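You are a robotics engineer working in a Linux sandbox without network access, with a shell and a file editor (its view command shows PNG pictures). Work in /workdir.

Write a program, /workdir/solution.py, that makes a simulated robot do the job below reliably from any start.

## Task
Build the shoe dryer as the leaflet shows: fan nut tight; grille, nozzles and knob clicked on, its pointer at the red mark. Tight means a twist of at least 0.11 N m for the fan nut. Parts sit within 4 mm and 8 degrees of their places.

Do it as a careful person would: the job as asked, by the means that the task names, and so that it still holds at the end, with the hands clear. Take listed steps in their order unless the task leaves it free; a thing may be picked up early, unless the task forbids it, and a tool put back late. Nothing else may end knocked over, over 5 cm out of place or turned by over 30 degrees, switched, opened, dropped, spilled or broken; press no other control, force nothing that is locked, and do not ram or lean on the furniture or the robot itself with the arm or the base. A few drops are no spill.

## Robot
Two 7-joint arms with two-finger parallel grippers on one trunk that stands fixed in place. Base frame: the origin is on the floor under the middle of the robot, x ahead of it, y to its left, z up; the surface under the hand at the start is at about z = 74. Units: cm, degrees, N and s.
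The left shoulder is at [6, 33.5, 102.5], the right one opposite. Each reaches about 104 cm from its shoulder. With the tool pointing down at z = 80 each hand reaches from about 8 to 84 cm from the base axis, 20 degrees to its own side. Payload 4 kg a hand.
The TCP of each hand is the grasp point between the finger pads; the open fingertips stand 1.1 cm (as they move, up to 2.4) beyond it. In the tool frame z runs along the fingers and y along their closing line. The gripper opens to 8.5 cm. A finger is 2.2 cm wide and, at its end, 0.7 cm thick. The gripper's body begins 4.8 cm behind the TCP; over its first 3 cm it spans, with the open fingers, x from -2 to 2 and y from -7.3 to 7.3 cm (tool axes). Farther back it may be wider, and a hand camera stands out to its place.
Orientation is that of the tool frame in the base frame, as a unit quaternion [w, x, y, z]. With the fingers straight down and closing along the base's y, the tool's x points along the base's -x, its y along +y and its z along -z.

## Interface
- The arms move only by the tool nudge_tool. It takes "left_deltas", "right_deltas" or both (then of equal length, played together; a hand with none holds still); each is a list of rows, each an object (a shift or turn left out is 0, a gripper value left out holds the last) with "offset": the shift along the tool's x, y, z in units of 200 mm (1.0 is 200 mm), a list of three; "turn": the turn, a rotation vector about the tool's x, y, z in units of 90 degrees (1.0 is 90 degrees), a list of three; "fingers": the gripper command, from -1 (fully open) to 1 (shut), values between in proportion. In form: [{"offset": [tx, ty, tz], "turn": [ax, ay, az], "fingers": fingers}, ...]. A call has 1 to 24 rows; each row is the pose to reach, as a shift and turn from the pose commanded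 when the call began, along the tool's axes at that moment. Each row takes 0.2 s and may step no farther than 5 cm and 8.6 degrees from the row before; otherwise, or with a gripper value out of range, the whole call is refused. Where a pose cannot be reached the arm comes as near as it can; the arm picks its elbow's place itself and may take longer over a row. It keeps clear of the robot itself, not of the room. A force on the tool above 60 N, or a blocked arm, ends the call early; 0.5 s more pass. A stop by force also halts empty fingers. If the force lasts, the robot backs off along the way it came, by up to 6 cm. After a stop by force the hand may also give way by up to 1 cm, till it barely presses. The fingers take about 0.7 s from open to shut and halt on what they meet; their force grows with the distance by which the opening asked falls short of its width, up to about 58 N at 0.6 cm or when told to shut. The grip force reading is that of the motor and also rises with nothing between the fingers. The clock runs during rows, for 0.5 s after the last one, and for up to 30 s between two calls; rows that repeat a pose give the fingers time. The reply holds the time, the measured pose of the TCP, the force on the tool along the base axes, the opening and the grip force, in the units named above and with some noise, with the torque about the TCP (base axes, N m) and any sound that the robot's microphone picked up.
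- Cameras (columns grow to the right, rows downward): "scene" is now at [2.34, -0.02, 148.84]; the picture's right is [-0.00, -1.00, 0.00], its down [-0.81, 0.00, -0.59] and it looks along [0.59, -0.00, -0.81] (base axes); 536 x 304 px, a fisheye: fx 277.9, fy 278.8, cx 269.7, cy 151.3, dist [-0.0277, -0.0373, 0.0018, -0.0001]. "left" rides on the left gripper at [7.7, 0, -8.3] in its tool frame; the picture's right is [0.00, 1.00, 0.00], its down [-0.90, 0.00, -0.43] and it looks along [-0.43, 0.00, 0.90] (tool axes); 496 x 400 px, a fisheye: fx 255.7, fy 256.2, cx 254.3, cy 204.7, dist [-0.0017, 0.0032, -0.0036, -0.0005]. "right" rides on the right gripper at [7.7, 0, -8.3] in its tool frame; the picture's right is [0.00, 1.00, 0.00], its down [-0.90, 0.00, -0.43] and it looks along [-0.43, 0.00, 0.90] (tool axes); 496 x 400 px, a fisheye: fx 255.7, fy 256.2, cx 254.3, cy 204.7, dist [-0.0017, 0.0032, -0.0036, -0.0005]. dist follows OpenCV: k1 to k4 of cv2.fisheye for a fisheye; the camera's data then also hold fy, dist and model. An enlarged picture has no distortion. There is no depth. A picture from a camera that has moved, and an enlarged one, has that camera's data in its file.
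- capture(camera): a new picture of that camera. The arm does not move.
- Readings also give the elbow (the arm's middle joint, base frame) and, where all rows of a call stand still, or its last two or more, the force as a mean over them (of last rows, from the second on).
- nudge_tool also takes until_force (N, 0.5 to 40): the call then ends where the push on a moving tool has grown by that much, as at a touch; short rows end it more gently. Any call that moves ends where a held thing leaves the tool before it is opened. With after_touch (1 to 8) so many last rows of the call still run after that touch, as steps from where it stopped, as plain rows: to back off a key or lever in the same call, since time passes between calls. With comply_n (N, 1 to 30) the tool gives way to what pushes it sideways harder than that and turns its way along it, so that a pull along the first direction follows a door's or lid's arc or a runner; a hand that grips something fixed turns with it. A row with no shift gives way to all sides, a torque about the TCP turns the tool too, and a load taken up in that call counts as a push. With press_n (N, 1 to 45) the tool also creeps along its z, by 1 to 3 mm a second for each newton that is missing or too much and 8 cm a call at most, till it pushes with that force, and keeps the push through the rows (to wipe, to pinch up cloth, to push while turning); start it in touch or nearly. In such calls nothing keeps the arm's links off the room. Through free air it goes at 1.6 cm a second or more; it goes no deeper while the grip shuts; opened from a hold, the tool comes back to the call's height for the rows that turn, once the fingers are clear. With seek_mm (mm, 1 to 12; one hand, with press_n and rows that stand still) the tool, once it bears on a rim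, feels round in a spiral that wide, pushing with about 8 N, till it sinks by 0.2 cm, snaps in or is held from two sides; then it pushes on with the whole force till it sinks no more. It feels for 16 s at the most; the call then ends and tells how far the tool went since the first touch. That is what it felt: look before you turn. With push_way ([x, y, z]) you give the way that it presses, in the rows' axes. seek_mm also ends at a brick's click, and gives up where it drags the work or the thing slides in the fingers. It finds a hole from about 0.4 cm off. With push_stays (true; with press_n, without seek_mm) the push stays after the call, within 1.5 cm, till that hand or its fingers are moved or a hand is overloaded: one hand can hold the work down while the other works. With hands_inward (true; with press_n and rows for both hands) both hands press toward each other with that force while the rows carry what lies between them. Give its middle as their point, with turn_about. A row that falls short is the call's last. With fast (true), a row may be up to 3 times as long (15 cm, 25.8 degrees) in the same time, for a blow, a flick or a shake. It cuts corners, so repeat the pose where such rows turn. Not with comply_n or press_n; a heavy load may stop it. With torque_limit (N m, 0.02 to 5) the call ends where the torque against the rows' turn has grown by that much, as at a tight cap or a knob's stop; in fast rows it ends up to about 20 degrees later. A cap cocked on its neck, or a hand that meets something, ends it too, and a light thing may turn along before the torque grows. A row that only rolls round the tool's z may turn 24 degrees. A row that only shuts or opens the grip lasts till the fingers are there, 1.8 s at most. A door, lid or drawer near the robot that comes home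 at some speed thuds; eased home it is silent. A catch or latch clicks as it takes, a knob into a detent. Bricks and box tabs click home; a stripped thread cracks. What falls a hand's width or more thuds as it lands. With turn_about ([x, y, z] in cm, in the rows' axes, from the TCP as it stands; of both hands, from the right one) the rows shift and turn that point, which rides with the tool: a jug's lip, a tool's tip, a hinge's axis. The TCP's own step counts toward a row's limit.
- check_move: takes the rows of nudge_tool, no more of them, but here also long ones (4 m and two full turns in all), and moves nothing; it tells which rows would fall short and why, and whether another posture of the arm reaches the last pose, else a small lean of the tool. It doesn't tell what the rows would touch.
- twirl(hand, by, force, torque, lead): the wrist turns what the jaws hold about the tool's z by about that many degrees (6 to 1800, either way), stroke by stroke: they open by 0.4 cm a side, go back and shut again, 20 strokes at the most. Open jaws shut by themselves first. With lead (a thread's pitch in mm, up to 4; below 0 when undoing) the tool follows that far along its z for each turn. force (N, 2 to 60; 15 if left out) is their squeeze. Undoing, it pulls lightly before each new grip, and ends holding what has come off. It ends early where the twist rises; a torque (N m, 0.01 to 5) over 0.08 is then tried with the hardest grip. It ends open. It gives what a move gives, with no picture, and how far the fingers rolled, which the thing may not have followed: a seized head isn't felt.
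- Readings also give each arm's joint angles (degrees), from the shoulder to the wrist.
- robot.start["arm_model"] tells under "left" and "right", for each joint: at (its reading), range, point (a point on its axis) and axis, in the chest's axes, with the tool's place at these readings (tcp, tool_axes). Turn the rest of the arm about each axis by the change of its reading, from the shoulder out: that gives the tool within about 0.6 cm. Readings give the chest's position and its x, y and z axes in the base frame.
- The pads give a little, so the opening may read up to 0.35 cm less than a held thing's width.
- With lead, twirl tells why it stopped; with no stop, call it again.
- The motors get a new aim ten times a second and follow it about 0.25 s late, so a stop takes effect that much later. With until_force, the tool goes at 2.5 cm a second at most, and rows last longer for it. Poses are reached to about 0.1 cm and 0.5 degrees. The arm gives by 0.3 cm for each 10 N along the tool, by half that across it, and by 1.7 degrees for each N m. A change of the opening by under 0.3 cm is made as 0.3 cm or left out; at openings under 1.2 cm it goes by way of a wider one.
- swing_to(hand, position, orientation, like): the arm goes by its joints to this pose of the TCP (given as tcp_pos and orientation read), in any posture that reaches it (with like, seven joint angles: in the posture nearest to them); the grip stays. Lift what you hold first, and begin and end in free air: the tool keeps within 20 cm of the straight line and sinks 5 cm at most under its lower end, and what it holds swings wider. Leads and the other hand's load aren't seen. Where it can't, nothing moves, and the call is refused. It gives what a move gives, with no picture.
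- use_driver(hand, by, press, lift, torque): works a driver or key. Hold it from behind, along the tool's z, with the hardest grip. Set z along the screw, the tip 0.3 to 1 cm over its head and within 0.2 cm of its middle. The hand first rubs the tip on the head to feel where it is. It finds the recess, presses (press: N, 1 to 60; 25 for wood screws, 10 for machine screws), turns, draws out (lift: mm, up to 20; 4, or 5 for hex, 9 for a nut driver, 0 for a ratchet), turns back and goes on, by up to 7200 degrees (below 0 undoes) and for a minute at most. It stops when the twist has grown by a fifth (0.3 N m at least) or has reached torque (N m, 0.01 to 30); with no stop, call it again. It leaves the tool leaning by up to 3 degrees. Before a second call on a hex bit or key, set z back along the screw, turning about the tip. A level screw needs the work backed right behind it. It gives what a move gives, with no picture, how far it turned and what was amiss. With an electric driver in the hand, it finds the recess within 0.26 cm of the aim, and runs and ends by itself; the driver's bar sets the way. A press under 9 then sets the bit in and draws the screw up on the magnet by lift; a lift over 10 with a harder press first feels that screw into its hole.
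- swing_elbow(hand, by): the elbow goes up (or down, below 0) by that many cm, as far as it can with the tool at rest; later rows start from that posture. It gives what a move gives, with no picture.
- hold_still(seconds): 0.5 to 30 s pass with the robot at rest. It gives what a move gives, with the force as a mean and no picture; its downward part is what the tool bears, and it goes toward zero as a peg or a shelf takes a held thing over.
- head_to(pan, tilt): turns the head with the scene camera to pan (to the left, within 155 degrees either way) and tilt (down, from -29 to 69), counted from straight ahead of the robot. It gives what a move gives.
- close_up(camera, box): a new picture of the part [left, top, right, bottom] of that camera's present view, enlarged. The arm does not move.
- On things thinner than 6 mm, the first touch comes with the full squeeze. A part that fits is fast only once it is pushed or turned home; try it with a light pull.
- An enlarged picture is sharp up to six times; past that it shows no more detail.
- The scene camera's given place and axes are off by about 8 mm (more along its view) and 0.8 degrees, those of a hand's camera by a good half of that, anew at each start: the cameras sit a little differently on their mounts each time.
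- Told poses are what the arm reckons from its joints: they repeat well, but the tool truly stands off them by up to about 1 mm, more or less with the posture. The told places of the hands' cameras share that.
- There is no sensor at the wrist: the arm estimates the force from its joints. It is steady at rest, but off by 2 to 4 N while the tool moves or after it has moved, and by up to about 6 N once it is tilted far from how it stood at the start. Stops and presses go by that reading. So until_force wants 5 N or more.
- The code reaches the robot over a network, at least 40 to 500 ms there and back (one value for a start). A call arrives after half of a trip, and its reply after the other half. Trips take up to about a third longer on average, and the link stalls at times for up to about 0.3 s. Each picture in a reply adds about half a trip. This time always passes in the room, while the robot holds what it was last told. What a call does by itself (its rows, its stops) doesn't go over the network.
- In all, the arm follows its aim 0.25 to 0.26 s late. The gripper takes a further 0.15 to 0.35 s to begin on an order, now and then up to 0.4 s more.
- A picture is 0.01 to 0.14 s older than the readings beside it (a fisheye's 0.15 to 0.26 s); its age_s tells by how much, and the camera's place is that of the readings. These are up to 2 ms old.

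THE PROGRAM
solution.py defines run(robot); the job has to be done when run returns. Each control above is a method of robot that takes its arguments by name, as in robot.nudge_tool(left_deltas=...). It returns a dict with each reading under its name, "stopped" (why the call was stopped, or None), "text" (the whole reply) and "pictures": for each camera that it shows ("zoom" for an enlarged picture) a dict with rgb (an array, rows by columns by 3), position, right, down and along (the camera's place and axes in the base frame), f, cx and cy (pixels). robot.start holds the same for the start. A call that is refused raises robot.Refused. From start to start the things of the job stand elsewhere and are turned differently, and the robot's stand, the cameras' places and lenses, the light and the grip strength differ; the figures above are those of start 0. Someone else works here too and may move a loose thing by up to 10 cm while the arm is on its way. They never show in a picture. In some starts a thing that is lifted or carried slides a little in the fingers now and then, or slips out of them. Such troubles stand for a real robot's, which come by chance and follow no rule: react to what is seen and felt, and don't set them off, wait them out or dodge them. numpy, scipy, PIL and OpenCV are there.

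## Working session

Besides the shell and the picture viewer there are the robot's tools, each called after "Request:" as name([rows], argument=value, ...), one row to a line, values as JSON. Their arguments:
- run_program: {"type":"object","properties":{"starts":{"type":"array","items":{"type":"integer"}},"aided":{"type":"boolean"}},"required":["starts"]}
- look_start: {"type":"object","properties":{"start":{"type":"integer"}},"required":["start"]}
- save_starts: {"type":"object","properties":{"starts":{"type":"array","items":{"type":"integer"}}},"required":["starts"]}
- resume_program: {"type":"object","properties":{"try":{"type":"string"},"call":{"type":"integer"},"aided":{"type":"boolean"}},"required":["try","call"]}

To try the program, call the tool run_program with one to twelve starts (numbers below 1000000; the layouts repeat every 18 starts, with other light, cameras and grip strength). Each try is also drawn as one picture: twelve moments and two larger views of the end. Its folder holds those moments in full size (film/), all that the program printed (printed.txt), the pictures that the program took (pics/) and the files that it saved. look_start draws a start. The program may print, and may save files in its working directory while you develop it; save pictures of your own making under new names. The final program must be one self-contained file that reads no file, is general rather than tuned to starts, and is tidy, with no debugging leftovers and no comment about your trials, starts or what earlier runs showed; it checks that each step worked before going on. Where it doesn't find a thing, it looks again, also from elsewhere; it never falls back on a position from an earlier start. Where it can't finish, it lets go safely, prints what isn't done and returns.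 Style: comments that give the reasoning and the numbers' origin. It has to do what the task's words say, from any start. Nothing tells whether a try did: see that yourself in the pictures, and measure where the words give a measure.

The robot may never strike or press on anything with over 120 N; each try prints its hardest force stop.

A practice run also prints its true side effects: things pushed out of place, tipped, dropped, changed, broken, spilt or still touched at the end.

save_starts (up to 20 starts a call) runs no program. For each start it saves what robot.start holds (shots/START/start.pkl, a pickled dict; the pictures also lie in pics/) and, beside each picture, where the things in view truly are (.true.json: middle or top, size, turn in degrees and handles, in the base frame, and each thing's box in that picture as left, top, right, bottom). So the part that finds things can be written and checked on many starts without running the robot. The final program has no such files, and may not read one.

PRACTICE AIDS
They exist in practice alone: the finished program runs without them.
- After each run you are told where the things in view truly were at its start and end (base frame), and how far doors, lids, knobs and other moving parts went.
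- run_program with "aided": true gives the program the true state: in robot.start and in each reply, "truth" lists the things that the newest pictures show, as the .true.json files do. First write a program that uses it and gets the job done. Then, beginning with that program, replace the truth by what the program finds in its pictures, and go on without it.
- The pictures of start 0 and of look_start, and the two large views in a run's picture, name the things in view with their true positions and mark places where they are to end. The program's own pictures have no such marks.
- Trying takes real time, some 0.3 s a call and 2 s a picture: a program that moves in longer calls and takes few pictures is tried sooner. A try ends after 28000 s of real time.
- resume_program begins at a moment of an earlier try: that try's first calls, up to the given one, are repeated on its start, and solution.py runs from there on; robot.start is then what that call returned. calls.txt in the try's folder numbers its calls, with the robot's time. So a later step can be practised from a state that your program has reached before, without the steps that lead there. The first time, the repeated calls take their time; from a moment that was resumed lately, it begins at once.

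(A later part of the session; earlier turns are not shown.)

```bash
cd /workdir; cat dev/src/60_job.py
```

```text
# ---------------------------------------------------------------------------- the job

class Job:
    """Takes the steps in order; after any trouble it looks the bench over and goes on from there."""

    def __init__(self, robot):
        self.robot, readings = robot, dict(robot.start)
        self.arms = [Arm(robot, side, readings) for side in ("left", "right")]
        self.bench = None
        self.plan = None  # for the part in work

    # ------------------------------------------------------------------------ moving

    def go(self, arm, goal, height=LOW):
        """Goes round all that is known, and over the given height in case something has been moved."""
        bench = self.bench
        room = laden_balls(arm.width, arm.load), bench.things(), bench.level(height)
        hubs = (arm.vantage(bench.dryer.pose.p, 35, roll) for roll in (0, 90, -90))
        for stops in ([arm.pose, goal], *([arm.pose, hub, goal] for hub in (*hubs, arm.park))):
            legs = [bench.route(arm, start, end, *room) for start, end in zip(stops, stops[1:])]
            if all(legs):
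                break
        else:
            raise Trouble(f"no clear way for the {arm.side} arm")
        reply = arm.follow(Pose.join(legs), 2.5 if arm.load else 4.5)
        if reply["stopped"] or length(arm.pose.p - goal.p) > 1.5:
            raise Trouble(f"the {arm.side} arm was held up")

    def park(self, arm):
        if length(arm.pose.p - arm.park.p) > 2:
            self.go(arm, arm.park, HIGH)
        if arm.twisted:
            arm.swing(arm.park)

    def travel(self, arm, goal, height=LOW):
        for other in self.arms:
            if other is not arm or arm.twisted and not arm.load:
                self.park(other)
        self.go(arm, goal, height)

    # ------------------------------------------------------------------------ looking

    def look_ahead(self):
        """Finds the dryer and the leaflet roughly, with the head; the table is at about 74."""
        for pan, tilt in ((0, 55), (20, 48), (-20, 48), (0, 65)):
            self.robot.head_to(pan=pan, tilt=tilt)
            pictures = [self.robot.close_up(camera="scene", box=box)["pictures"]["zoom"]
                        for box in ([150, 50, 390, 250], [130, 20, 440, 270])]
            close, wide = (View(picture, Pose(), (0, 0), np.empty((0, 4))) for picture in pictures)
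            places = np.concatenate([grid(np.array([55, 0, 74 - TABLE + z]), (20, 28), 0.8) for z in (-2, 0, 2)])
            found = search(DRYER, [close], places, spin(np.arange(0, 180, 4)), 0.8)[0]
            for _ in range(3):  # the camera may be off by more than one fit makes up for
                found = fit_either_way(found.pose, [close], shifts(0.6, z=0.6, tilt=1, yaw=3))
            if found.score > 0.45:
                table = found.pose.p[2] + TABLE  # as this camera sees it; heights are what it tells worst
                places = grid(np.array([80, 0, table]), (25, 60), 1)
                card = search(LEAFLET, [wide], places, spin(np.arange(-20, 21, 3)) @ lean(31), 1, resting=True)[0]
                dryer = Pose(found.pose.p, spin(heading(found.pose.R[:, 0]))).raised(74 - table)
                return Bench(dryer, [Thing(LEAFLET, card.pose.raised(74 - table))] if card.score > 0.4 else [])
        raise Trouble("the dryer is not to be seen")

    def overview(self, arm, out=0):
        """Pictures of the arm's half of the table, from over the tallest part; out widens the round."""
        views = []
        for x, y in ((-13, 14), (-13 - out, 38 + out), (7 + out, 38 + out), (7 + out, 14 - out)):
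            target = self.bench.dryer.pose.p + (x, y * arm.sign, BOARD)
            self.travel(arm, arm.vantage(target, 41), HIGH)
            views.append(arm.view())
        return views

    def tune_camera(self, arm, views):
        """Learns the camera's errors of place and colour from the dryer, seen from all round."""
        bench, close = self.bench, []
        for how in ((30, 135), (24, 45, 18, 90), (20, 0, 20), (24, -45, 18, -90), (30, -135)):
            self.travel(arm, arm.vantage(bench.dryer.pose.p, *how))
            close.append(arm.view())
        mount, pose, agreeing = calibrate(close + views, bench.dryer.pose)
        if agreeing < 5 or length(mount.p) > 3:
            raise Trouble(f"the {arm.side} camera's pictures of the dryer disagree")
        arm.mount = mount
        bench.move_dryer(fit_either_way(pose, close, shifts(0.01)).pose)
        plate = pose.outward(patch((-2, 0, 2), (-11, -9, 9, 11), [0]))
        arm.white = np.median(np.concatenate([sample(v.tint, v.project(plate)[None])[0][v.shows(plate)] for v in close]), axis=0)
        for view in views:
            view.tint -= np.float32(arm.white)

    def begin(self):
        for arm in self.arms:
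            arm.grip(0)
            arm.swing(arm.park)
        self.bench, views = self.look_ahead(), []
        for arm in self.arms:
            own = self.overview(arm)
            self.tune_camera(arm, own)
            views += own
        self.bench.find_dryer(views)
        self.follow_up(views, self.bench.find_standing(views))
        self.bench.find_bare(views)

    def survey(self, step):
        """Finds everything anew; a part that is wanted and not seen is sought in its place and farther out."""
        bench, views = self.bench, []
        bench.ruled_out.clear()
        for out in (0, 14):
            for arm in self.arms:
                arm.grip(0)
                views += self.overview(arm, out)
            bench.find_dryer(views)
            doubtful = bench.find_standing(views)
            if (bench.missing()[step.kind] or step in bench.entered) and not out:
                self.attempt(self.try_place, step)
            for place in reversed(bench.mishaps):
                if bench.missing() and not out:
                    with suppress(Trouble):
                        self.follow_up(self.close_views(Thing(ZONE, Pose(place).at_height(bench.level(0)))))
            self.follow_up(views, doubtful)
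            if not bench.missing()[step.kind]:
                break
        bench.mishaps = bench.mishaps[-2:] if bench.missing() else []
        bench.find_bare(views)

    def follow_up(self, views, doubtful=()):
        """Looks from close by at whatever may be one of the parts that do not stand plainly on the board."""
        bench = self.bench
        for finds in bench.leads(views, doubtful):
            for _ in range(3):
                fresh = [(kind, f) for kind, f in finds if not near(Thing(kind.shape, f.pose).middle, bench.ruled_out[kind])]
                for part in bench.admit(fresh, 0.4):
                    closer = []
                    with suppress(Trouble):
                        closer = [(part.kind, self.examine(part))]
                    bench.loose.remove(part)
                    if not any(near(part.middle, [found.middle]) for found in bench.admit(closer, 0.58)):
                        bench.ruled_out[part.kind].append(part.middle)

    def close_views(self, thing):
        """Pictures from three sides."""
        arm, views = min(self.arms, key=lambda arm: length(arm.shoulder - thing.middle)), []
        for _ in range(3):
            self.travel(arm, self.bench.viewpoint(arm, thing, views))
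            views.append(arm.view(thing.middle + patch(*[(-1, 1)] * 3) * (thing.shape.size / 3 + 1.5)))
        return views

    def examine(self, part):
        return self.bench.resolve(part, self.close_views(part))

    # ------------------------------------------------------------------------ taking

    def pick(self, plan):
        """Takes a last look from over the part, grips it, and checks the width."""
        arm, part, bench, name = plan.arm, plan.part, self.bench, plan.part.kind.name
        self.plan = plan
        arm.grip(plan.grip.opening)
        self.travel(arm, (part.pose @ plan.grasp).backed(7))
        if not bench.confirm(part, [arm.view(part.hull)]):
            bench.doubts.append(part.pose.p)
            raise Trouble(f"the {name} is not as it was seen")
        tool = part.pose @ plan.grasp
        arm.move(tool.backed(6.5), rest=0)
        arm.feel(tool)
        short = tool.inward(arm.pose.p)
        if length(short) > 0.3:
            if near(arm.pose.p, bench.touches):  # a second time: no picture has shown what is there
                bench.obstacles += [Thing(BUMP, Pose(tip)) for tip in arm.pose.outward(hand_balls(arm.width)[[0, 1, 13, 14], :3])]
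            bench.touches.append(arm.pose.p)
            arm.move(tool.backed(7))
            raise Trouble(f"the fingers met something beside the {name}")
        arm.grip(0)
        if abs(arm.width - plan.grip.width + 0.1) > 0.4:
            bench.doubts.append(part.pose.p)
            arm.grip(plan.grip.opening)
            arm.move(tool.backed(7))
            raise Trouble(f"the fingers did not get the {name}")
        # The pads centre the part between them; only along them does the tool's own miss remain.
        arm.load = Thing(part.shape, Pose(-short * [1, 0, 1]) @ plan.grasp.inverse(), part.kind)
        bench.loose = [other for other in bench.loose if other is not part]

    def carry(self, plan, goal):
        """Lifts the part off its peg or out from between its neighbours, and brings it to the goal."""
        arm = plan.arm
        arm.move(arm.pose.raised(2), step=0.8, rest=0)
        if arm.read("contact_force")[2] < -12:  # a part weighs next to nothing, one end of the dryer 17 N
            arm.move(plan.part.pose @ plan.grasp, step=0.4)
            self.let_go(plan)
            raise Trouble(f"the {plan.part.kind.name} is stuck fast")
        self.travel(arm, goal @ arm.load.pose.inverse())
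        if arm.width < plan.grip.width - 0.7:
            arm.load = arm.load if arm.width > 0.4 else None
            raise Trouble(f"the {plan.part.kind.name} slipped in the fingers")

    def see_load(self, plan, view):
        """A held part can slide along the fingers and tip between them; this finds out how it sits."""
        arm, kind = plan.arm, plan.part.kind
        tool = arm.pose
        freedom = shifts(0.2, 0.12, 0.7) @ np.kron(np.eye(2), tool.R.T)
        freedom = np.r_[freedom, [np.r_[0, 0, 0, 6 * tool.R[:, 1]]]]
        if kind is KNOB:
            freedom = np.r_[freedom, shifts(0, yaw=4)]
        found = fit(kind.shape, tool @ arm.load.pose, [view], freedom, pivot=plan.grip.height * UP)
        if found.score > 0.35:
            arm.load.pose = tool.inverse() @ found.pose
        return arm.held

    def let_go(self, plan):
        arm, part = plan.arm, plan.arm.held
        arm.grip(min(plan.grip.width + 1, 8.5))
        arm.load = None
        arm.move(arm.pose.backed(7), step=1.5)
        return part

    def set_down(self, plan, goal):
        """Leaves the held part standing or lying at the goal."""
        arm = plan.arm
        self.carry(plan, goal.raised(3.5))
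        self.see_load(plan, arm.view(arm.held.hull))
        tool = goal @ arm.load.pose.inverse()
        arm.move(tool.raised(2), step=1)
        arm.feel(tool.raised(-0.5), force=6)
        if arm.pose.p[2] > tool.p[2] + 0.3:  # the force reading of a tilted tool can stop it in free air
            arm.feel(tool.raised(-0.5), force=6)
        self.bench.loose.append(self.let_go(plan))

    # ------------------------------------------------------------------------ fitting

    def aim(self, plan, step):
        """Sees the held part and its place in one picture, so that the camera's errors cancel."""
        arm, bench = plan.arm, self.bench
        spun = bench.seat(step).inverse() @ plan.goal
        view = arm.view(np.r_[arm.held.hull, bench.seat(step).at_height(bench.level(0)).outward(patch((-7, 7), (-7, 7), [0]))])
        part = self.see_load(plan, view)
        found = fit(DRYER, bench.dryer.pose, [view], shifts(0.4, yaw=0.3), [part, *bench.things(bench.dryer)], step.pose.p)
        if found.score < 0.33:
            raise Trouble("the dryer is not where it was seen")
        bench.move_dryer(found.pose)
        seat = bench.seat(step)
        if step.at in SOCKETS:  # these fits leave under 1 mm, so the socket is fitted alone, or its pipe, which has some play
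            pipe = next((pipe for below, pipe in bench.built.items() if below.at == step.at and below.kind in PIPES), None)
            host = pipe or Thing(SOCKET, seat.at_height(bench.level(0)))
            freedom = shifts(0.05, tilt=1) if pipe else shifts(0.15, z=0.2)
            pose = fit(host.shape, host.pose, [view], freedom, [part, *bench.things(host, bench.dryer)], np.zeros(3)).pose
            seat = Pose(pose.p + pose.axis * host.shape.top, seat.R).at_height(seat.p[2])
        tool = seat @ Pose(R=spun.R) @ arm.load.pose.inverse()
        if step.fall and bench.gaps(tool.raised(step.fall), hand_balls(arm.width), [bench.dryer], -np.inf).min() < -0.05:
            raise Trouble(f"the {step.kind.name} has slid too deep between the fingers")
        return tool

    def insert(self, arm, step, tool):
        """Puts the held part into its place, and tells whether it is home; tool is the pose that would seat it."""
        def proud():
            return arm.pose.p[2] - tool.p[2]

        arm.move(tool.raised(step.depth + 0.7), step=1)
        reply = arm.feel(tool.raised(step.fall - 0.5))
        clicked = heard_click(reply)
        if step.kind is NUT:
            arm.screw(90, 0.05)  # so that the thread has it
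            return False
        if step.push and proud() > step.depth - 0.25:  # not a strainer: dragged about, it tips between the fingers
            clicked |= heard_click(arm.nudge([{}] * 2, press_n=10, seek_mm=4, push_way=list(-arm.pose.R[2])))
        if step.push and not clicked:
            clicked = arm.lean_on(step.push, tool.p[2] - 0.6)
        if proud() > (step.fall + 0.2 if step.fall else step.depth - 0.12):
            raise Trouble(f"the {step.kind.name} does not go in")
        if step.fall and not reply["stopped"]:  # under load the arm bends aside, which would cock the part as it is let go
            arm.move(arm.pose.raised(proud() - step.fall + 0.5))
        return clicked or not step.clicks and (not step.push or -0.45 < proud() < 0.3)

    def inspect(self, plan, step):
        """The part as a picture shows it in its place or on the way in, or None."""
        bench, kind = self.bench, step.kind
        poses = Pose(bench.seat(step).p, plan.goal.R).raised(np.arange(0, step.depth + 0.3, 0.7))
        view = plan.arm.view(poses.outward(kind.shape.hull).reshape(-1, 3))

        def best(poses, tilt):
            freedom = shifts(0.1, z=0.6, tilt=tilt)
            return max((bench.identify(kind, pose, [view], freedom, bench.things()) for pose in poses), key=lambda f: f.score)

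        found = best(poses[:2] if step.fall else poses, tilt=1.0 * (kind in PIPES))
        if found.score < 0.7:  # it may be cocked; a freer fit always gains a little, so it has to gain a tenth
            cocked = best(poses, tilt=12)
            found = cocked if cocked.score > max(found.score + 0.1, 0.55) else found
        return Thing(kind.shape, found.pose, kind) if found.score > 0.52 else None

    def tighten(self, plan):
        """Runs the nut down with a new, central grip; 0.15 N m is a third over what is asked."""
        self.pick(plan)
        seated = plan.goal @ plan.grasp  # any lower, the pads would take the fan's hub too
        tight = plan.arm.screw(1800, 0.15, calls=5, floor=seated.p[2])  # the thread takes about six turns
        self.let_go(plan)
        if not tight:
            raise Trouble("the nut does not come tight")

    def press(self, arm, step, hard):
        """Pushes on the part's top with the fingertips, which can't slide as a grip does; gives how proud it feels."""
        opening, R = step.kind.straddle, arm.pose.R
        arm.grip(opening)
        corner = np.array([-np.sign(R[2, 0]) * (abs(R[2, 0]) > 0.08), 0, tip_reach(opening)])  # the tips' lowest
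        home = Pose(self.bench.seat(step).p + step.kind.shape.top * UP - R @ corner, R)
        arm.move(home.raised(step.depth + 1))
        clicked = heard_click(arm.feel(home.raised(-0.9)))
        if hard and not clicked and (step.clicks or arm.pose.p[2] > home.p[2] + 0.3):
            clicked = arm.lean_on(50, home.p[2] - 0.6)  # push fits take up to 45 N
        proud = 0 if clicked else arm.pose.p[2] - home.p[2]
        arm.move(arm.pose.backed(7), step=1.5)
        return proud

    def poke(self, arm, step):
        """Levels a strainer that is cocked in its socket, so that it drops; opened 6 mm, the tips bear on its rim."""
        arm.grip(0.6)
        rim = Pose(self.bench.seat(step).raised(step.depth).p, arm.pose.R).backed(tip_reach(0.6))
        arm.move(rim.raised(2.5))
        arm.feel(rim.raised(-1.5))
        arm.lean_on(15, rim.p[2] - 1.8)  # deeper down the fingers are thicker than the socket
        arm.move(arm.pose.backed(8), step=1.5)

    def set_pointer(self, knob, step):
        """The knob turns freely on its shaft; this brings its pointer within 3 of the 8 degrees allowed."""
        bench = self.bench
        for _ in range(3):
            seat = bench.seat(step)
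            knob.pose = seat @ Pose(R=spin(twist(knob.pose, seat)))
            plan = abs(twist(knob.pose, seat)) > 3 and bench.best(bench.fittings(self.arms, knob, step))
            if not plan:
                break
            self.pick(plan)
            arm, shaft = plan.arm, Pose(knob.pose.p)
            turns = Pose(R=spin(np.linspace(0, twist(seat, knob.pose), 25)))
            arm.follow(shaft @ turns @ shaft.inverse() @ arm.pose, 1)
            turned = self.let_go(plan)
            knob = self.inspect(plan, step) or turned
        return knob

    def secure(self, plan, step, home):
        """Checks, by sight and touch, a part that was let go in its place, and brings it home if it isn't."""
        arm, bench = plan.arm, self.bench
        part, proud = self.inspect(plan, step), 0
        if part and step.kind is NUT:
            self.tighten(replace(plan, part=part))
            part = self.inspect(plan, step)
        if not (home and bench.looks_home(part, step)):
            if step.kind is not STRAINER:
                proud = self.press(arm, step, hard=part and step.push)
            elif part:
                self.poke(arm, step)
            part = self.inspect(plan, step)
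        if bench.looks_home(part, step) and abs(proud) < 0.35:
            bench.built[step] = self.set_pointer(part, step) if step.kind is KNOB else part
        elif part and proud > -0.5:
            bench.loose = [other for other in bench.loose if not other.overlaps(part)] + [part]
            part.pose = self.examine(part).pose  # it is to be lifted out and fitted anew

    def try_place(self, step):
        """A part may have been left in its place unfinished, or have fallen into it."""
        part = Thing(step.kind.shape, self.bench.seat(step).raised(step.fall), step.kind)
        plan = self.bench.best(self.bench.fittings(self.arms, part, step))
        if plan:
            self.travel(plan.arm, (plan.goal @ plan.grasp).backed(7), HIGH)
            self.secure(plan, step, home=step.kind is STRAINER)

    def install(self, plan, step):
        self.pick(plan)
        self.carry(plan, plan.goal.raised(7))  # from here the camera sees past the part into its place
        home = self.insert(plan.arm, step, self.aim(plan, step))
        self.bench.entered.add(step)
        self.let_go(plan)
        self.secure(plan, step, home)
        if step not in self.bench.built:
            raise Trouble(f"the {step.kind.name} is not home")

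    # ------------------------------------------------------------------------ the order of work

    def advance(self, step):
        """Does the step, or moves a part so that it can be done."""
        bench, kind = self.bench, step.kind
        parts = [part for part in bench.loose if part.kind is kind]
        if not parts:
            raise Trouble(f"no {kind.name} is to be seen")
        if step in bench.entered and bench.missing()[kind]:
            raise Trouble(f"a {kind.name} may be stuck in its place")
        for part in bench.loose:
            bench.settle(part)
        plan = bench.best(plan for part in parts if part.pose.tilt < 40 for plan in bench.fittings(self.arms, part, step))
        if plan:
            return self.install(plan, step)
        plan = bench.shifting(self.arms, parts)
        if not plan or plan.part not in parts:  # nothing else is moved for a part that has been seen only from afar
            unchecked = [part.pose.p for part in parts if bench.stands(part.pose) and not near(part.pose.p, bench.doubts)]
            bench.doubts += unchecked
            if unchecked:
                raise Trouble(f"no {kind.name} seems to stand free")
        if not plan:
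            raise Trouble(f"no {kind.name} can be gripped")
        self.pick(plan)
        self.set_down(plan, plan.goal)
        bench.loose[-1].pose = self.examine(bench.loose[-1]).pose  # it settles, and may roll

    def recover(self):
        """Puts a part that is still held back where it was taken, or else straight down; lets what fell come to rest."""
        plan = self.plan
        if plan:
            arm = plan.arm
            self.bench.mishaps.append(arm.pose.p)
            if arm.load:
                self.bench.doubts.append(plan.part.pose.p)
                with suppress(Trouble):
                    self.set_down(plan, plan.part.pose)
            if arm.load:
                with suppress(Trouble):
                    arm.feel(arm.pose.raised(self.bench.level(TABLE) - arm.held.hull[:, 2].min()), force=6)
                    self.let_go(plan)
        self.robot.hold_still(seconds=3)

    def attempt(self, action, *arguments):
        """Tells whether the action went through; if not, the hands are made free."""
        try:
            action(*arguments)
        except (Trouble, ValueError) as trouble:  # the latter is how a fit fails that has nothing to go by
            print(f"Trouble: {trouble}.")
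            self.recover()
            return False
        finally:
            self.plan = self.plan if any(arm.load for arm in self.arms) else None
        return True

    def work(self):
        if not any(self.attempt(self.begin) for _ in range(3)):
            return
        for step in STEPS:
            known = True  # whether the bench is as it was last seen
            for _ in range(10):
                known = known or self.attempt(self.survey, step)
                if known and step not in self.bench.built:
                    known = self.attempt(self.advance, step)
                if step in self.bench.built:
                    break
            else:
                return


def run(robot):
    job = Job(robot)
    job.work()
    for arm in job.arms if job.bench else ():
        job.attempt(job.park, arm)
    built = job.bench.built if job.bench else {}
    unfitted = Counter(step.kind.name for step in STEPS if step not in built)
    faults = [f"{count} x {name} not fitted" for name, count in unfitted.items()]
    faults += ["the knob's pointer is off the mark" for part in built.values() if job.bench.pointer_is_off(part)]
    print(f"Not done: {', '.join(faults)}." if faults else "The shoe dryer is built.")
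```

```bash
cd /workdir; cat dev/src/50_bench.py
```

```text
# ---------------------------------------------------------------------------- the bench

def directions(tilts, step):
    """Turns that point z evenly all round, at each of these tilts."""
    return np.concatenate([spin(np.linspace(0, 360, int(360 * np.sin(np.radians(tilt)) / step) + 1, endpoint=False))
                           @ lean(tilt) for tilt in tilts])


def near(point, places):
    """Within 1 cm across and 2 cm in height, which pictures from above tell less well."""
    return any(length((point - place) * [1, 1, 0.5]) < 1 for place in places)


def twist(a, b):
    """By how much upright pose a is turned from b."""
    return wrap(heading(a.R[:, 0]) - heading(b.R[:, 0]))


def laden_balls(opening, load=None):
    """The hand's balls, with points on what it holds."""
    if load is None:
        return hand_balls(opening)
    points = load.hull[::len(load.hull) // 70 + 1]
    return np.r_[hand_balls(opening), np.c_[points, np.zeros(len(points))]]


@dataclass
class Plan:
    """How to take a part and where to leave it."""
    merit: float
    arm: Arm
    part: Thing
    grip: Grip
    grasp: Pose  # the tool in the part's frame
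    goal: Pose  # the part in the room


class Bench:
    """What stands on the table, as far as the pictures have shown it, and the ways between."""

    def __init__(self, dryer, obstacles):
        self.dryer, self.obstacles = Thing(DRYER, dryer), obstacles
        self.built, self.loose = {}, []
        self.bare = np.empty((0, 4))  # places on the board, and how far it is bare round them
        self.doubts = []  # places where a part was not as it had seemed from afar
        self.mishaps = []  # places of the hand when a part went missing
        self.touches = []  # places where the fingers met something unseen
        self.ruled_out = defaultdict(list)  # for each kind, where this survey has looked for it in vain
        self.entered = set()  # steps whose part has been let go in its place

    def things(self, *left_out):
        return [t for t in (self.dryer, *self.obstacles, *self.built.values(), *self.loose) if t not in left_out]

    def level(self, height):
        return self.dryer.pose.p[2] + height

    def seat(self, step):
        return self.dryer.pose @ step.pose

    def stands(self, pose):
        return pose.tilt < 1 and abs(pose.p[2] - self.level(BOARD)) < 0.45

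    def settle(self, part):
        """The board's height is better known than that of a part on it."""
        gap = part.hull[:, 2].min() - self.level(BOARD)
        if abs(gap) < 0.45:
            part.pose = part.pose.raised(-gap)

    def pointer_is_off(self, part):
        return part.kind is KNOB and abs(twist(part.pose, self.dryer.pose)) > 8

    def looks_home(self, part, step):
        """One picture tells a height only to about 0.4 cm; the touch tells the rest."""
        return part and part.pose.tilt < 8 and part.middle[2] < self.level(step.seat) + part.shape.middle[2] + 0.7

    def sockets(self):
        return self.dryer.pose.outward(np.c_[SOCKETS, np.ones(4)])

    def move_dryer(self, pose):
        shift = pose @ self.dryer.pose.inverse()
        for thing in (self.dryer, *self.built.values()):
            thing.pose = shift @ thing.pose

    # ------------------------------------------------------------------------ finding

    def find_dryer(self, views, hiding=()):
        """Follows the dryer, which stands loose and may be pushed by 10 cm."""
        def refined(pose):
            others = [*self.built.values(), *hiding]
            return fit(DRYER, pose, views, shifts(0.4, yaw=1.5), others)

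        found = refined(self.dryer.pose)
        if found.score < 0.45:
            turns = spin(np.arange(-30, 31, 2)) @ self.dryer.pose.R
            self.move_dryer(search(DRYER, views, grid(self.dryer.pose.p, 12, 0.6), turns, 0.6)[0].pose)
            found = refined(self.dryer.pose)
        if found.score < 0.35:
            raise Trouble("the dryer is not to be seen")
        self.move_dryer(found.pose)

    def identify(self, kind, pose, views, freedom, others):
        """Fits a part, turned as its mark says; without its pointer an upright knob is no knob."""
        found = fit(kind.shape, pose, views, freedom, others)
        if kind.mark:
            pose, contrast = read_mark(kind, found.pose, views)
            if kind is KNOB and pose.tilt < 30:
                found = fit(kind.shape, pose, views, shifts(0.1, yaw=3), others)
                found.score += 0.3 if contrast > 0.4 else -0.3
            else:
                found.pose = pose
        return found

    def resolve(self, part, views):
        """Finds from close pictures just how a part lies, and which way up."""
        kind, step = part.kind, np.clip(100 / part.shape.size, 8, 20)
        low = np.r_[part.middle[:2], part.hull[:, 2].min()]
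        places = np.concatenate([grid(low + z * UP, 2, 0.4) for z in np.arange(-1, 1.1, 0.4)])
        # Any attitude may occur, but on its side is the commonest and the hardest to see.
        ranges = directions(np.linspace(0, 180, int(180 / step) + 1), step), directions([90], step / 2)
        poses = [part.pose] + [search(kind.shape, views, places, turns, 0.4, kind.tint, 1, True)[0].pose for turns in ranges]
        freedom, others = shifts(0.4, z=0.4, tilt=step / 2, yaw=step / 2), self.things(part)
        finds = [self.identify(kind, pose, views, freedom, others) for pose in poses]
        # Each is also tried the other way up: turned about its middle, or about the rim of a grille or filter.
        finds += [self.identify(kind, f.pose @ kind.shape.turned_over @ Pose(shift * UP), views, freedom, others)
                  for f in finds for shift in (0, 1.5)]
        found = max(finds, key=lambda f: f.support * (1 - f.pose.tilt / 2000))
        # Each posture of the arm is off by up to 1 mm, which is several pixels here, so each picture is judged by itself.
        # A real part then shows 0.6 of its edges or more, and its tint; a look-alike shows about half of them.
        alone = [fit(kind.shape, found.pose, [view], shifts(0.07, z=0.07), others) for view in views]
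        score = np.average([f.score for f in alone], weights=[f.count + 1 for f in alone])
        return replace(found, score=max(found.score, score) * min(tinted(kind, found) / 0.4, 1))

    def confirm(self, part, views):
        """Tells whether a part lies as it was thought to, and corrects its pose."""
        kind, others, upright = part.kind, self.things(part), part.pose.tilt < 10
        freedom = shifts(0.8, z=0.03, yaw=5 * bool(kind.mark or not upright))
        found = fit(kind.shape, part.pose, views, freedom, others)
        # From afar a fallen part can pass for a standing one, but from close by little over half of its edges then agree.
        if found.score < (0.58 if self.stands(part.pose) and not near(part.pose.p, self.doubts) else 0.4):
            return False
        if upright and kind is not CARTRIDGE:
            if fit(kind.shape, found.pose @ kind.shape.turned_over, views, freedom, others).support > found.support:
                return False
        if upright and kind is KNOB and abs(twist(read_mark(kind, found.pose, views)[0], found.pose)) > 8:
            return False
        part.pose = found.pose
        return True

    def may_rest(self, part):
        """A real part bears on something and overlaps nothing; it may lie in a hollow of the dryer or the fitted fan."""
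        things = self.things()
        return (min(part.hull[:, 2].min() - self.level(BOARD), *(t.distance(part.hull).min() for t in things)) < 0.8
                and not any(part.overlaps(t) or t in self.loose and t.overlaps(part) for t in things))

    def has_double(self, part):
        """An empty socket, or a drawing on the leaflet, shares about an eighth of a part's edges."""
        on_leaflet = any(t.shape is LEAFLET and t.distance(part.hull).min() < 3 for t in self.obstacles)
        return on_leaflet or near(part.middle, self.sockets())

    def admit(self, finds, least):
        """Takes, and returns, the best finds that are still wanted and leave room for one another."""
        before = len(self.loose)
        for kind, found in sorted(finds, key=lambda f: -f[1].support):
            part = Thing(kind.shape, found.pose, kind)
            if self.missing()[kind] and found.score > least + 0.12 * self.has_double(part) and self.may_rest(part):
                self.loose.append(part)
        return self.loose[before:]

    def missing(self):
        return Counter(s.kind for s in STEPS if s not in self.built) - Counter(p.kind for p in self.loose)

    def ground(self, step):
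        """Places round the dryer, as far as the table goes."""
        places = grid(self.dryer.pose.p, (34, 62), step)
        return places[self.dryer.distance(places - 3 * UP) > 0.5]

    def find_standing(self, views):
        """Looks for all that is not built in, upright on the board; gives the finds that are left in doubt."""
        def take(guesses, known, least):
            finds = [(kind, self.identify(kind, pose, views, shifts(0.45, z=0.3, yaw=8 * (kind is CARTRIDGE)),
                                          [thing for thing in known if thing.pose is not pose]))
                     for kind, pose in guesses if self.missing()[kind]]
            # A few dozen edge points, at the rim of the pictures, can all agree by chance.
            self.admit([(kind, f) for kind, f in finds if f.support > 15 and self.stands(f.pose)
                        and not near(f.pose.p, self.doubts) and not self.has_double(Thing(kind.shape, f.pose))], least)
            return finds

        # What is still where it was comes before a look-alike elsewhere; a fallen part keeps its pose from close by.
        guesses, known = [(part.kind, part.pose) for part in self.loose], self.things()
        self.loose = [part for part in self.loose if not self.stands(part.pose) and not near(part.pose.p, self.doubts)
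                      and fit(part.shape, part.pose, views, shifts(0.1), self.things(part)).score > 0.5]
        take(guesses, known, 0.5)
        places = self.ground(0.5) + BOARD * UP
        for kind, count in self.missing().items():
            turns = spin(np.arange(0, 180, 15 if kind is CARTRIDGE else 180))
            spare = 6 if kind is KNOB else 3  # the dark knob hardly stands out from the board
            guesses += [(kind, f.pose) for f in search(kind.shape, views, places, turns, 0.5, kind.tint, count + spare, True)]
        take(guesses, self.things(), 0.58)  # chance gives up to 0.4
        return take(guesses, self.things(), 0.47)  # this round knows what the last one's finds hide

    def find_fallen(self, views, leaning):
        """Tries the missing parts in the poses that they come to rest in by themselves, or leaning on something."""
        top, known, finds = grid(self.dryer.pose.p, 15, 0.7), self.things(), []
        places = np.concatenate([self.ground(0.7) + (BOARD - 0.4) * UP] + [top + z * UP for z in np.arange(-3.5, 4, 0.9)])
        places = places[np.min([t.distance(places + UP) for t in known], axis=0) > 0.3]
        for kind in self.missing():
            step = np.clip(130 / kind.shape.size, 9, 25)
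            turns = directions(np.arange(step, 180, step) if leaning else (0, 86, 180), step)
            if kind is CARTRIDGE:
                turns = np.concatenate([turns, turns @ spin(90)])
            freedom = shifts(0.5, z=0.5, tilt=step / 2, yaw=step / 2)
            for rough in search(kind.shape, views, places, turns, 0.7, kind.tint, 10, True):
                found = self.identify(kind, rough.pose, views, freedom, known)
                # By its edges alone the board's wooden rim passes for a small part on its side.
                finds.append((kind, replace(found, count=found.count * tinted(kind, found))))
        return finds

    def open_board(self, views, height):
        """A map of places at this height over the board, and through which of them a picture sees its green."""
        places = grid(self.dryer.pose.p + (BOARD + height) * UP, (30, 60), 0.5).reshape(121, -1, 3)
        green = [likeness(v, BOARD_TINT, v.project(places)) * v.contains(v.project(places)) for v in views]
        return places, np.max(green, axis=0) > 0.4

    def find_spots(self, views):
        """From afar a small part shows few clear edges, but it leaves a spot on the board that nothing else explains."""
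        def in_sight(view, points):
            lines = points + np.arange(-1.5, 20, 0.7)[:, None, None] * unit(view.pose.p - points)
            return view.shows(points) & (np.min([t.distance(lines) for t in self.things()], axis=(0, 1)) > 0.3)

        places, green = self.open_board(views, 1.1)
        nearby = ~green & (distance_transform_edt(~green) < 14)
        seen = np.zeros((len(views), *green.shape), bool)
        seen[:, nearby] = [in_sight(view, places[nearby]) for view in views]
        odd = 1.0 * seen.any(0)
        spots, finds = uniform_filter(odd, 3) * (uniform_filter(odd, 17) < 0.25), []  # 1.5 to 4 cm wide
        while spots.max() > 0.5:
            row, column = np.unravel_index(np.argmax(gaussian_filter(spots, 1.5)), spots.shape)
            spot, witnesses = places[row, column], [view for view, sees in zip(views, seen[:, row, column]) if sees]
            spots[length(places - spot) < 4] = 0
            for kind in self.missing():
                tints = [likeness(v, kind.tint, v.project(spot[None, None])) for v in witnesses]
                if kind.shape.size < 5 and tints and np.median(tints) > 0.6:
                    finds.append((kind, Fit(Pose(spot - 1.1 * UP), 0.5, count=sum(v.pixel_size(spot) ** -2 for v in witnesses))))
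        return finds

    def leads(self, views, doubtful):
        """Batches of finds to follow up, the likelier first, for as long as a part is missing."""
        resting = [*doubtful, *self.find_fallen(views, leaning=False)]
        yield resting
        if self.missing():
            yield self.find_spots(views)
        if self.missing():
            yield resting + self.find_fallen(views, leaning=True)

    def find_bare(self, views):
        places, green = self.open_board(views, 0)
        room = 0.5 * distance_transform_edt(green)
        self.bare = np.dstack([places, room])[room > 2]

    # ------------------------------------------------------------------------ planning

    @staticmethod
    def gaps(tools, balls, things, floor):
        """The room round each ball, for a stack of tool poses."""
        points = tools.outward(balls[:, :3])
        room = points[..., 2] - floor
        for thing in things:
            room = np.minimum(room, thing.distance(points))
        return room - balls[:, 3]

    def route(self, arm, start, goal, balls, things, floor):
        """The lowest way that stays 2 cm clear of everything, or None if none is within reach."""
        straight = arm.way(start, goal)
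        bow = np.outer(np.sin(np.linspace(0, np.pi, len(straight))), unit(np.cross(UP, goal.p - start.p)))
        ways = [Pose(straight.p + detour * bow, straight.R) for detour in (0, 6, -6, 12, -12, 20, -20)]
        if arm.load and arm.load.shape.size < 5:  # the fingers could not get it out of a socket: not over them
            ways.sort(key=lambda way: np.sum(length((way.p[:, None] - self.sockets())[..., :2]).min(0) < 4))
        lifts = np.arange(0, 30, 1.5)[:, None]
        for way in ways:
            blocked = self.gaps(way.raised(lifts), balls, things, floor).min(-1) < 2
            z = maximum_filter1d(way.p[:, 2] + (blocked * (lifts + 1.5)).max(0), 3)
            way = way.at_height(np.minimum(np.maximum.accumulate(z), np.maximum.accumulate(z[::-1])[::-1]))
            if arm.slack(way).min() > min(arm.slack(start), 0) - 1:
                return Pose.join([start[None], way, goal[None]])
        return None

    def viewpoint(self, arm, part, taken):
        """A clear pose with a free sight of the part, from another side than the views taken."""
        slants = [(0, 0)] + [(22, toward) for toward in (0, 90, 180, 270)]
        tools = Pose.join([arm.vantage(part.middle, distance + part.shape.size / 2, roll, *slant)[None]
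                           for distance, roll, slant in product((17, 25), range(-135, 136, 45), slants)])
        rays, others = (tools @ arm.camera).p - part.middle, self.things(part)
        lines = part.middle + np.linspace(0.1, 1, 19)[:, None, None] * rays
        sight = np.min([thing.distance(lines) for thing in others], axis=(0, 1))
        apart = np.min([length(unit(rays) - unit(v.pose.p - part.middle)) for v in taken] + [0 * sight + 0.7], axis=0)
        merit = np.minimum(sight, 2) / 2 + 3 * apart - length(rays) / 30 - np.abs(arm.posture(tools)[1][:, 6]) / 600
        room = self.gaps(tools, hand_balls(arm.width), self.things(), self.level(BOARD)).min(-1)
        return tools[np.argmax(merit - 10 * (room < 2) - 10 * (arm.slack(tools) < 0))]

    def rate(self, arms, tools, balls, things, floor):
        """How well each arm can come to each pose, work its fingers there and leave; -inf if it can't."""
        way = Pose.join([tools.backed(np.array([[0], [2], [4], [7]])), tools.raised(np.array([[3], [7]]))])
        gaps = self.gaps(way, balls, things, floor).min(0)
        slack = np.array([arm.slack(way).min(0) for arm in arms])
        rolls = np.array([arm.posture(tools)[1][:, 6] for arm in arms])
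        tilts = 180 - tools.tilt
        # Wanted: reach to spare, room round the hand, an easy wrist, an upright tool that closes level.
        merit = (np.minimum(slack, 6) / 4 - np.exp(-gaps / 0.7).sum(-1) / 3 - (rolls / 180) ** 2
                 - tilts / 25 - (tilts / 45) ** 2 - 8 * np.abs(tools.R[:, 2, 1]))
        return np.where((gaps.min(-1) > 0) & (slack > 0), merit, -np.inf)

    def plans(self, arms, part, grips, goals, keyed=False):
        """The best plan for each arm, grip and tilt.

        goals(grip, tilt) gives the poses in which the part may be left when it is held at the grip's first yaw.
        """
        others, board = self.things(part), self.level(BOARD)
        floor = np.clip(part.hull[:, 2].min(), self.level(TABLE), board)
        for grip, tilt in ((grip, tilt) for grip in grips for tilt in grip.tilts):
            grasps, places = grip.tools(tilt), goals(grip, tilt)
            balls = np.r_[hand_balls(grip.opening), hand_balls(grip.width + 0.3)]
            on_part = self.gaps(grasps[0].backed(np.arange(5)), balls, [Thing(part.shape, Pose())], -np.inf).min() < 0
            if on_part or not len(places):
                continue
            take = self.rate(arms, part.pose @ grasps, balls, others, floor)
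            leave = self.rate(arms, places @ grasps[0], balls, others, board)
            for arm, merits in zip(arms, take[:, :, None] + leave[:, None]):
                if keyed:  # left only in the turn that goes with its grasp
                    merits = np.where(np.eye(len(merits)), merits, -np.inf)
                a, b = np.unravel_index(np.argmax(merits), merits.shape)
                if merits[a, b] > -np.inf:
                    goal = places[b] @ grasps[0] @ grasps[a].inverse()
                    yield Plan(merits[a, b] - 4 * abs(grip.aside), arm, part, grip, grasps[a], goal)

    def fittings(self, arms, part, step):
        """Plans that bring a part to its place, if no other loose part lies in the way there."""
        seat = self.seat(step).raised(step.fall)
        arriving = Thing(part.shape, self.seat(step).raised(step.depth))
        if any(arriving.overlaps(other) or other.overlaps(arriving) for other in self.loose if other is not part):
            return []
        return self.plans(arms, part, part.kind.grips, lambda grip, tilt: seat @ Pose(R=spin(np.array(grip.yaws) - grip.yaws[0])),
                          keyed=part.kind is KNOB)

    def restings(self, part, R):
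        """The part in this attitude, turned all round, on a few roomy spots of bare board near it."""
        turns = spin(np.arange(0, 360, 30)) @ R
        hull = (part.shape.hull - part.shape.middle) @ R.T
        poses = Pose(-hull[:, 2].min() * UP, turns) @ Pose(-part.shape.middle)
        places, radius = self.bare[:, :3], length(hull[:, :2]).max()
        room = np.min([t.distance(places + 1.5 * UP) for t in self.things()], axis=0) - radius
        bare = self.bare[:, 3] - min(radius, 4)
        merit = np.minimum(room, 6) + np.minimum(bare, 2) - length(places - part.middle) / 8
        free, found = (room > 1) & (bare > 0), [poses[:0]]
        for other in self.loose:
            if other is not part and not self.stands(other.pose):  # the hand will need room there
                free &= length(places - other.middle) > 13
        while free.any() and len(found) < 9:
            spot = places[free][np.argmax(merit[free])]
            found.append(Pose(spot) @ poses)
            free &= length(places - spot) > 7
        return Pose.join(found)

    def ease(self, arms, part, places, grip, grasps):
        """How well the part could be taken up again from each of these places."""
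        room = hand_balls(grip.opening), self.things(part), self.level(BOARD)
        return np.max([self.rate(arms, places @ grasp, *room) for grasp in grasps], axis=(0, 1))

    def standings(self, arms, part):
        """Plans that stand a part upright on bare board, where it can be taken from above."""
        places, first = self.restings(part, np.eye(3)), part.kind.grips[0]
        places = places[self.ease(arms, part, places, first, first.tools(0)[::4]) > -np.inf]
        grips = [replace(grip, tilts=Grip.tilts) for grip in part.kind.grips]
        grips += [grip.slanted(30, 45, 60, 75) for grip in part.kind.waists if part.pose.tilt > 40]
        return self.plans(arms, part, grips, lambda grip, tilt: places)

    def layings(self, arms, part):
        """Plans that lay a part on its side, at such a place and turn that it can then be stood up."""
        @cache
        def easy(grip, side):
            places = self.restings(part, lean(-90 * side) @ spin(-grip.yaws[0]))
            ease = self.ease(arms, part, places, grip, (grip.tools(45 * side)[0], grip.tools(-45 * side)[len(grip.yaws) // 2]))
            return places[ease > ease.max(initial=-np.inf) - 1.5]

        for waist in part.kind.waists if part.pose.tilt > 40 else ():
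            grip = replace(waist, height=part.shape.top - waist.height) if part.pose.tilt > 135 else waist
            yield from self.plans(arms, part, [grip.slanted(*range(45, 151, 15))], lambda _, tilt: easy(waist, np.sign(tilt)))

    def movings(self, arms, part):
        """Plans that only bring a part out into the open as it lies, gripped across, corner to corner or end to end."""
        grips = [replace(waist, height=part.shape.top / 2, width=np.abs(spin(roll)[0, :2]) @ (waist.width, part.shape.top),
                         tilts=(tilt,), roll=roll, aside=aside)
                 for waist, aside in product(part.kind.waists, (0, 0.6, -0.6))
                 for tilt, roll in ((0, 0), (180, 0), *product([90], range(0, 180, 30)))]
        return self.plans(arms, part, [grip for grip in grips if grip.width < 7.6],
                          lambda grip, tilt: self.restings(part, DOWN_AXES @ grip.tools(tilt).R[0].T))

    def shifting(self, arms, parts):
        """A plan that brings one of these parts a step nearer to where it can be fitted from, or None."""
        neighbours = [other for other in self.loose if other not in parts
                      and any(other.distance(part.middle[None] + 5 * UP) < 8 for part in parts)]
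        for chosen, planner in product((parts, neighbours), (self.standings, self.layings, self.movings)):
            plan = self.best(plan for part in chosen for plan in planner(arms, part))
            if plan:
                return plan
        return None

    def best(self, plans):
        """The best of the plans whose part can also be carried all the way."""
        for plan in sorted(plans, key=lambda plan: -plan.merit):
            balls = laden_balls(plan.grip.width, Thing(plan.part.shape, plan.grasp.inverse()))
            start, goal = ((pose @ plan.grasp).raised(3) for pose in (plan.part.pose, plan.goal))
            if self.route(plan.arm, start, goal, balls, self.things(plan.part), self.level(LOW)):
                return plan
        return None
```

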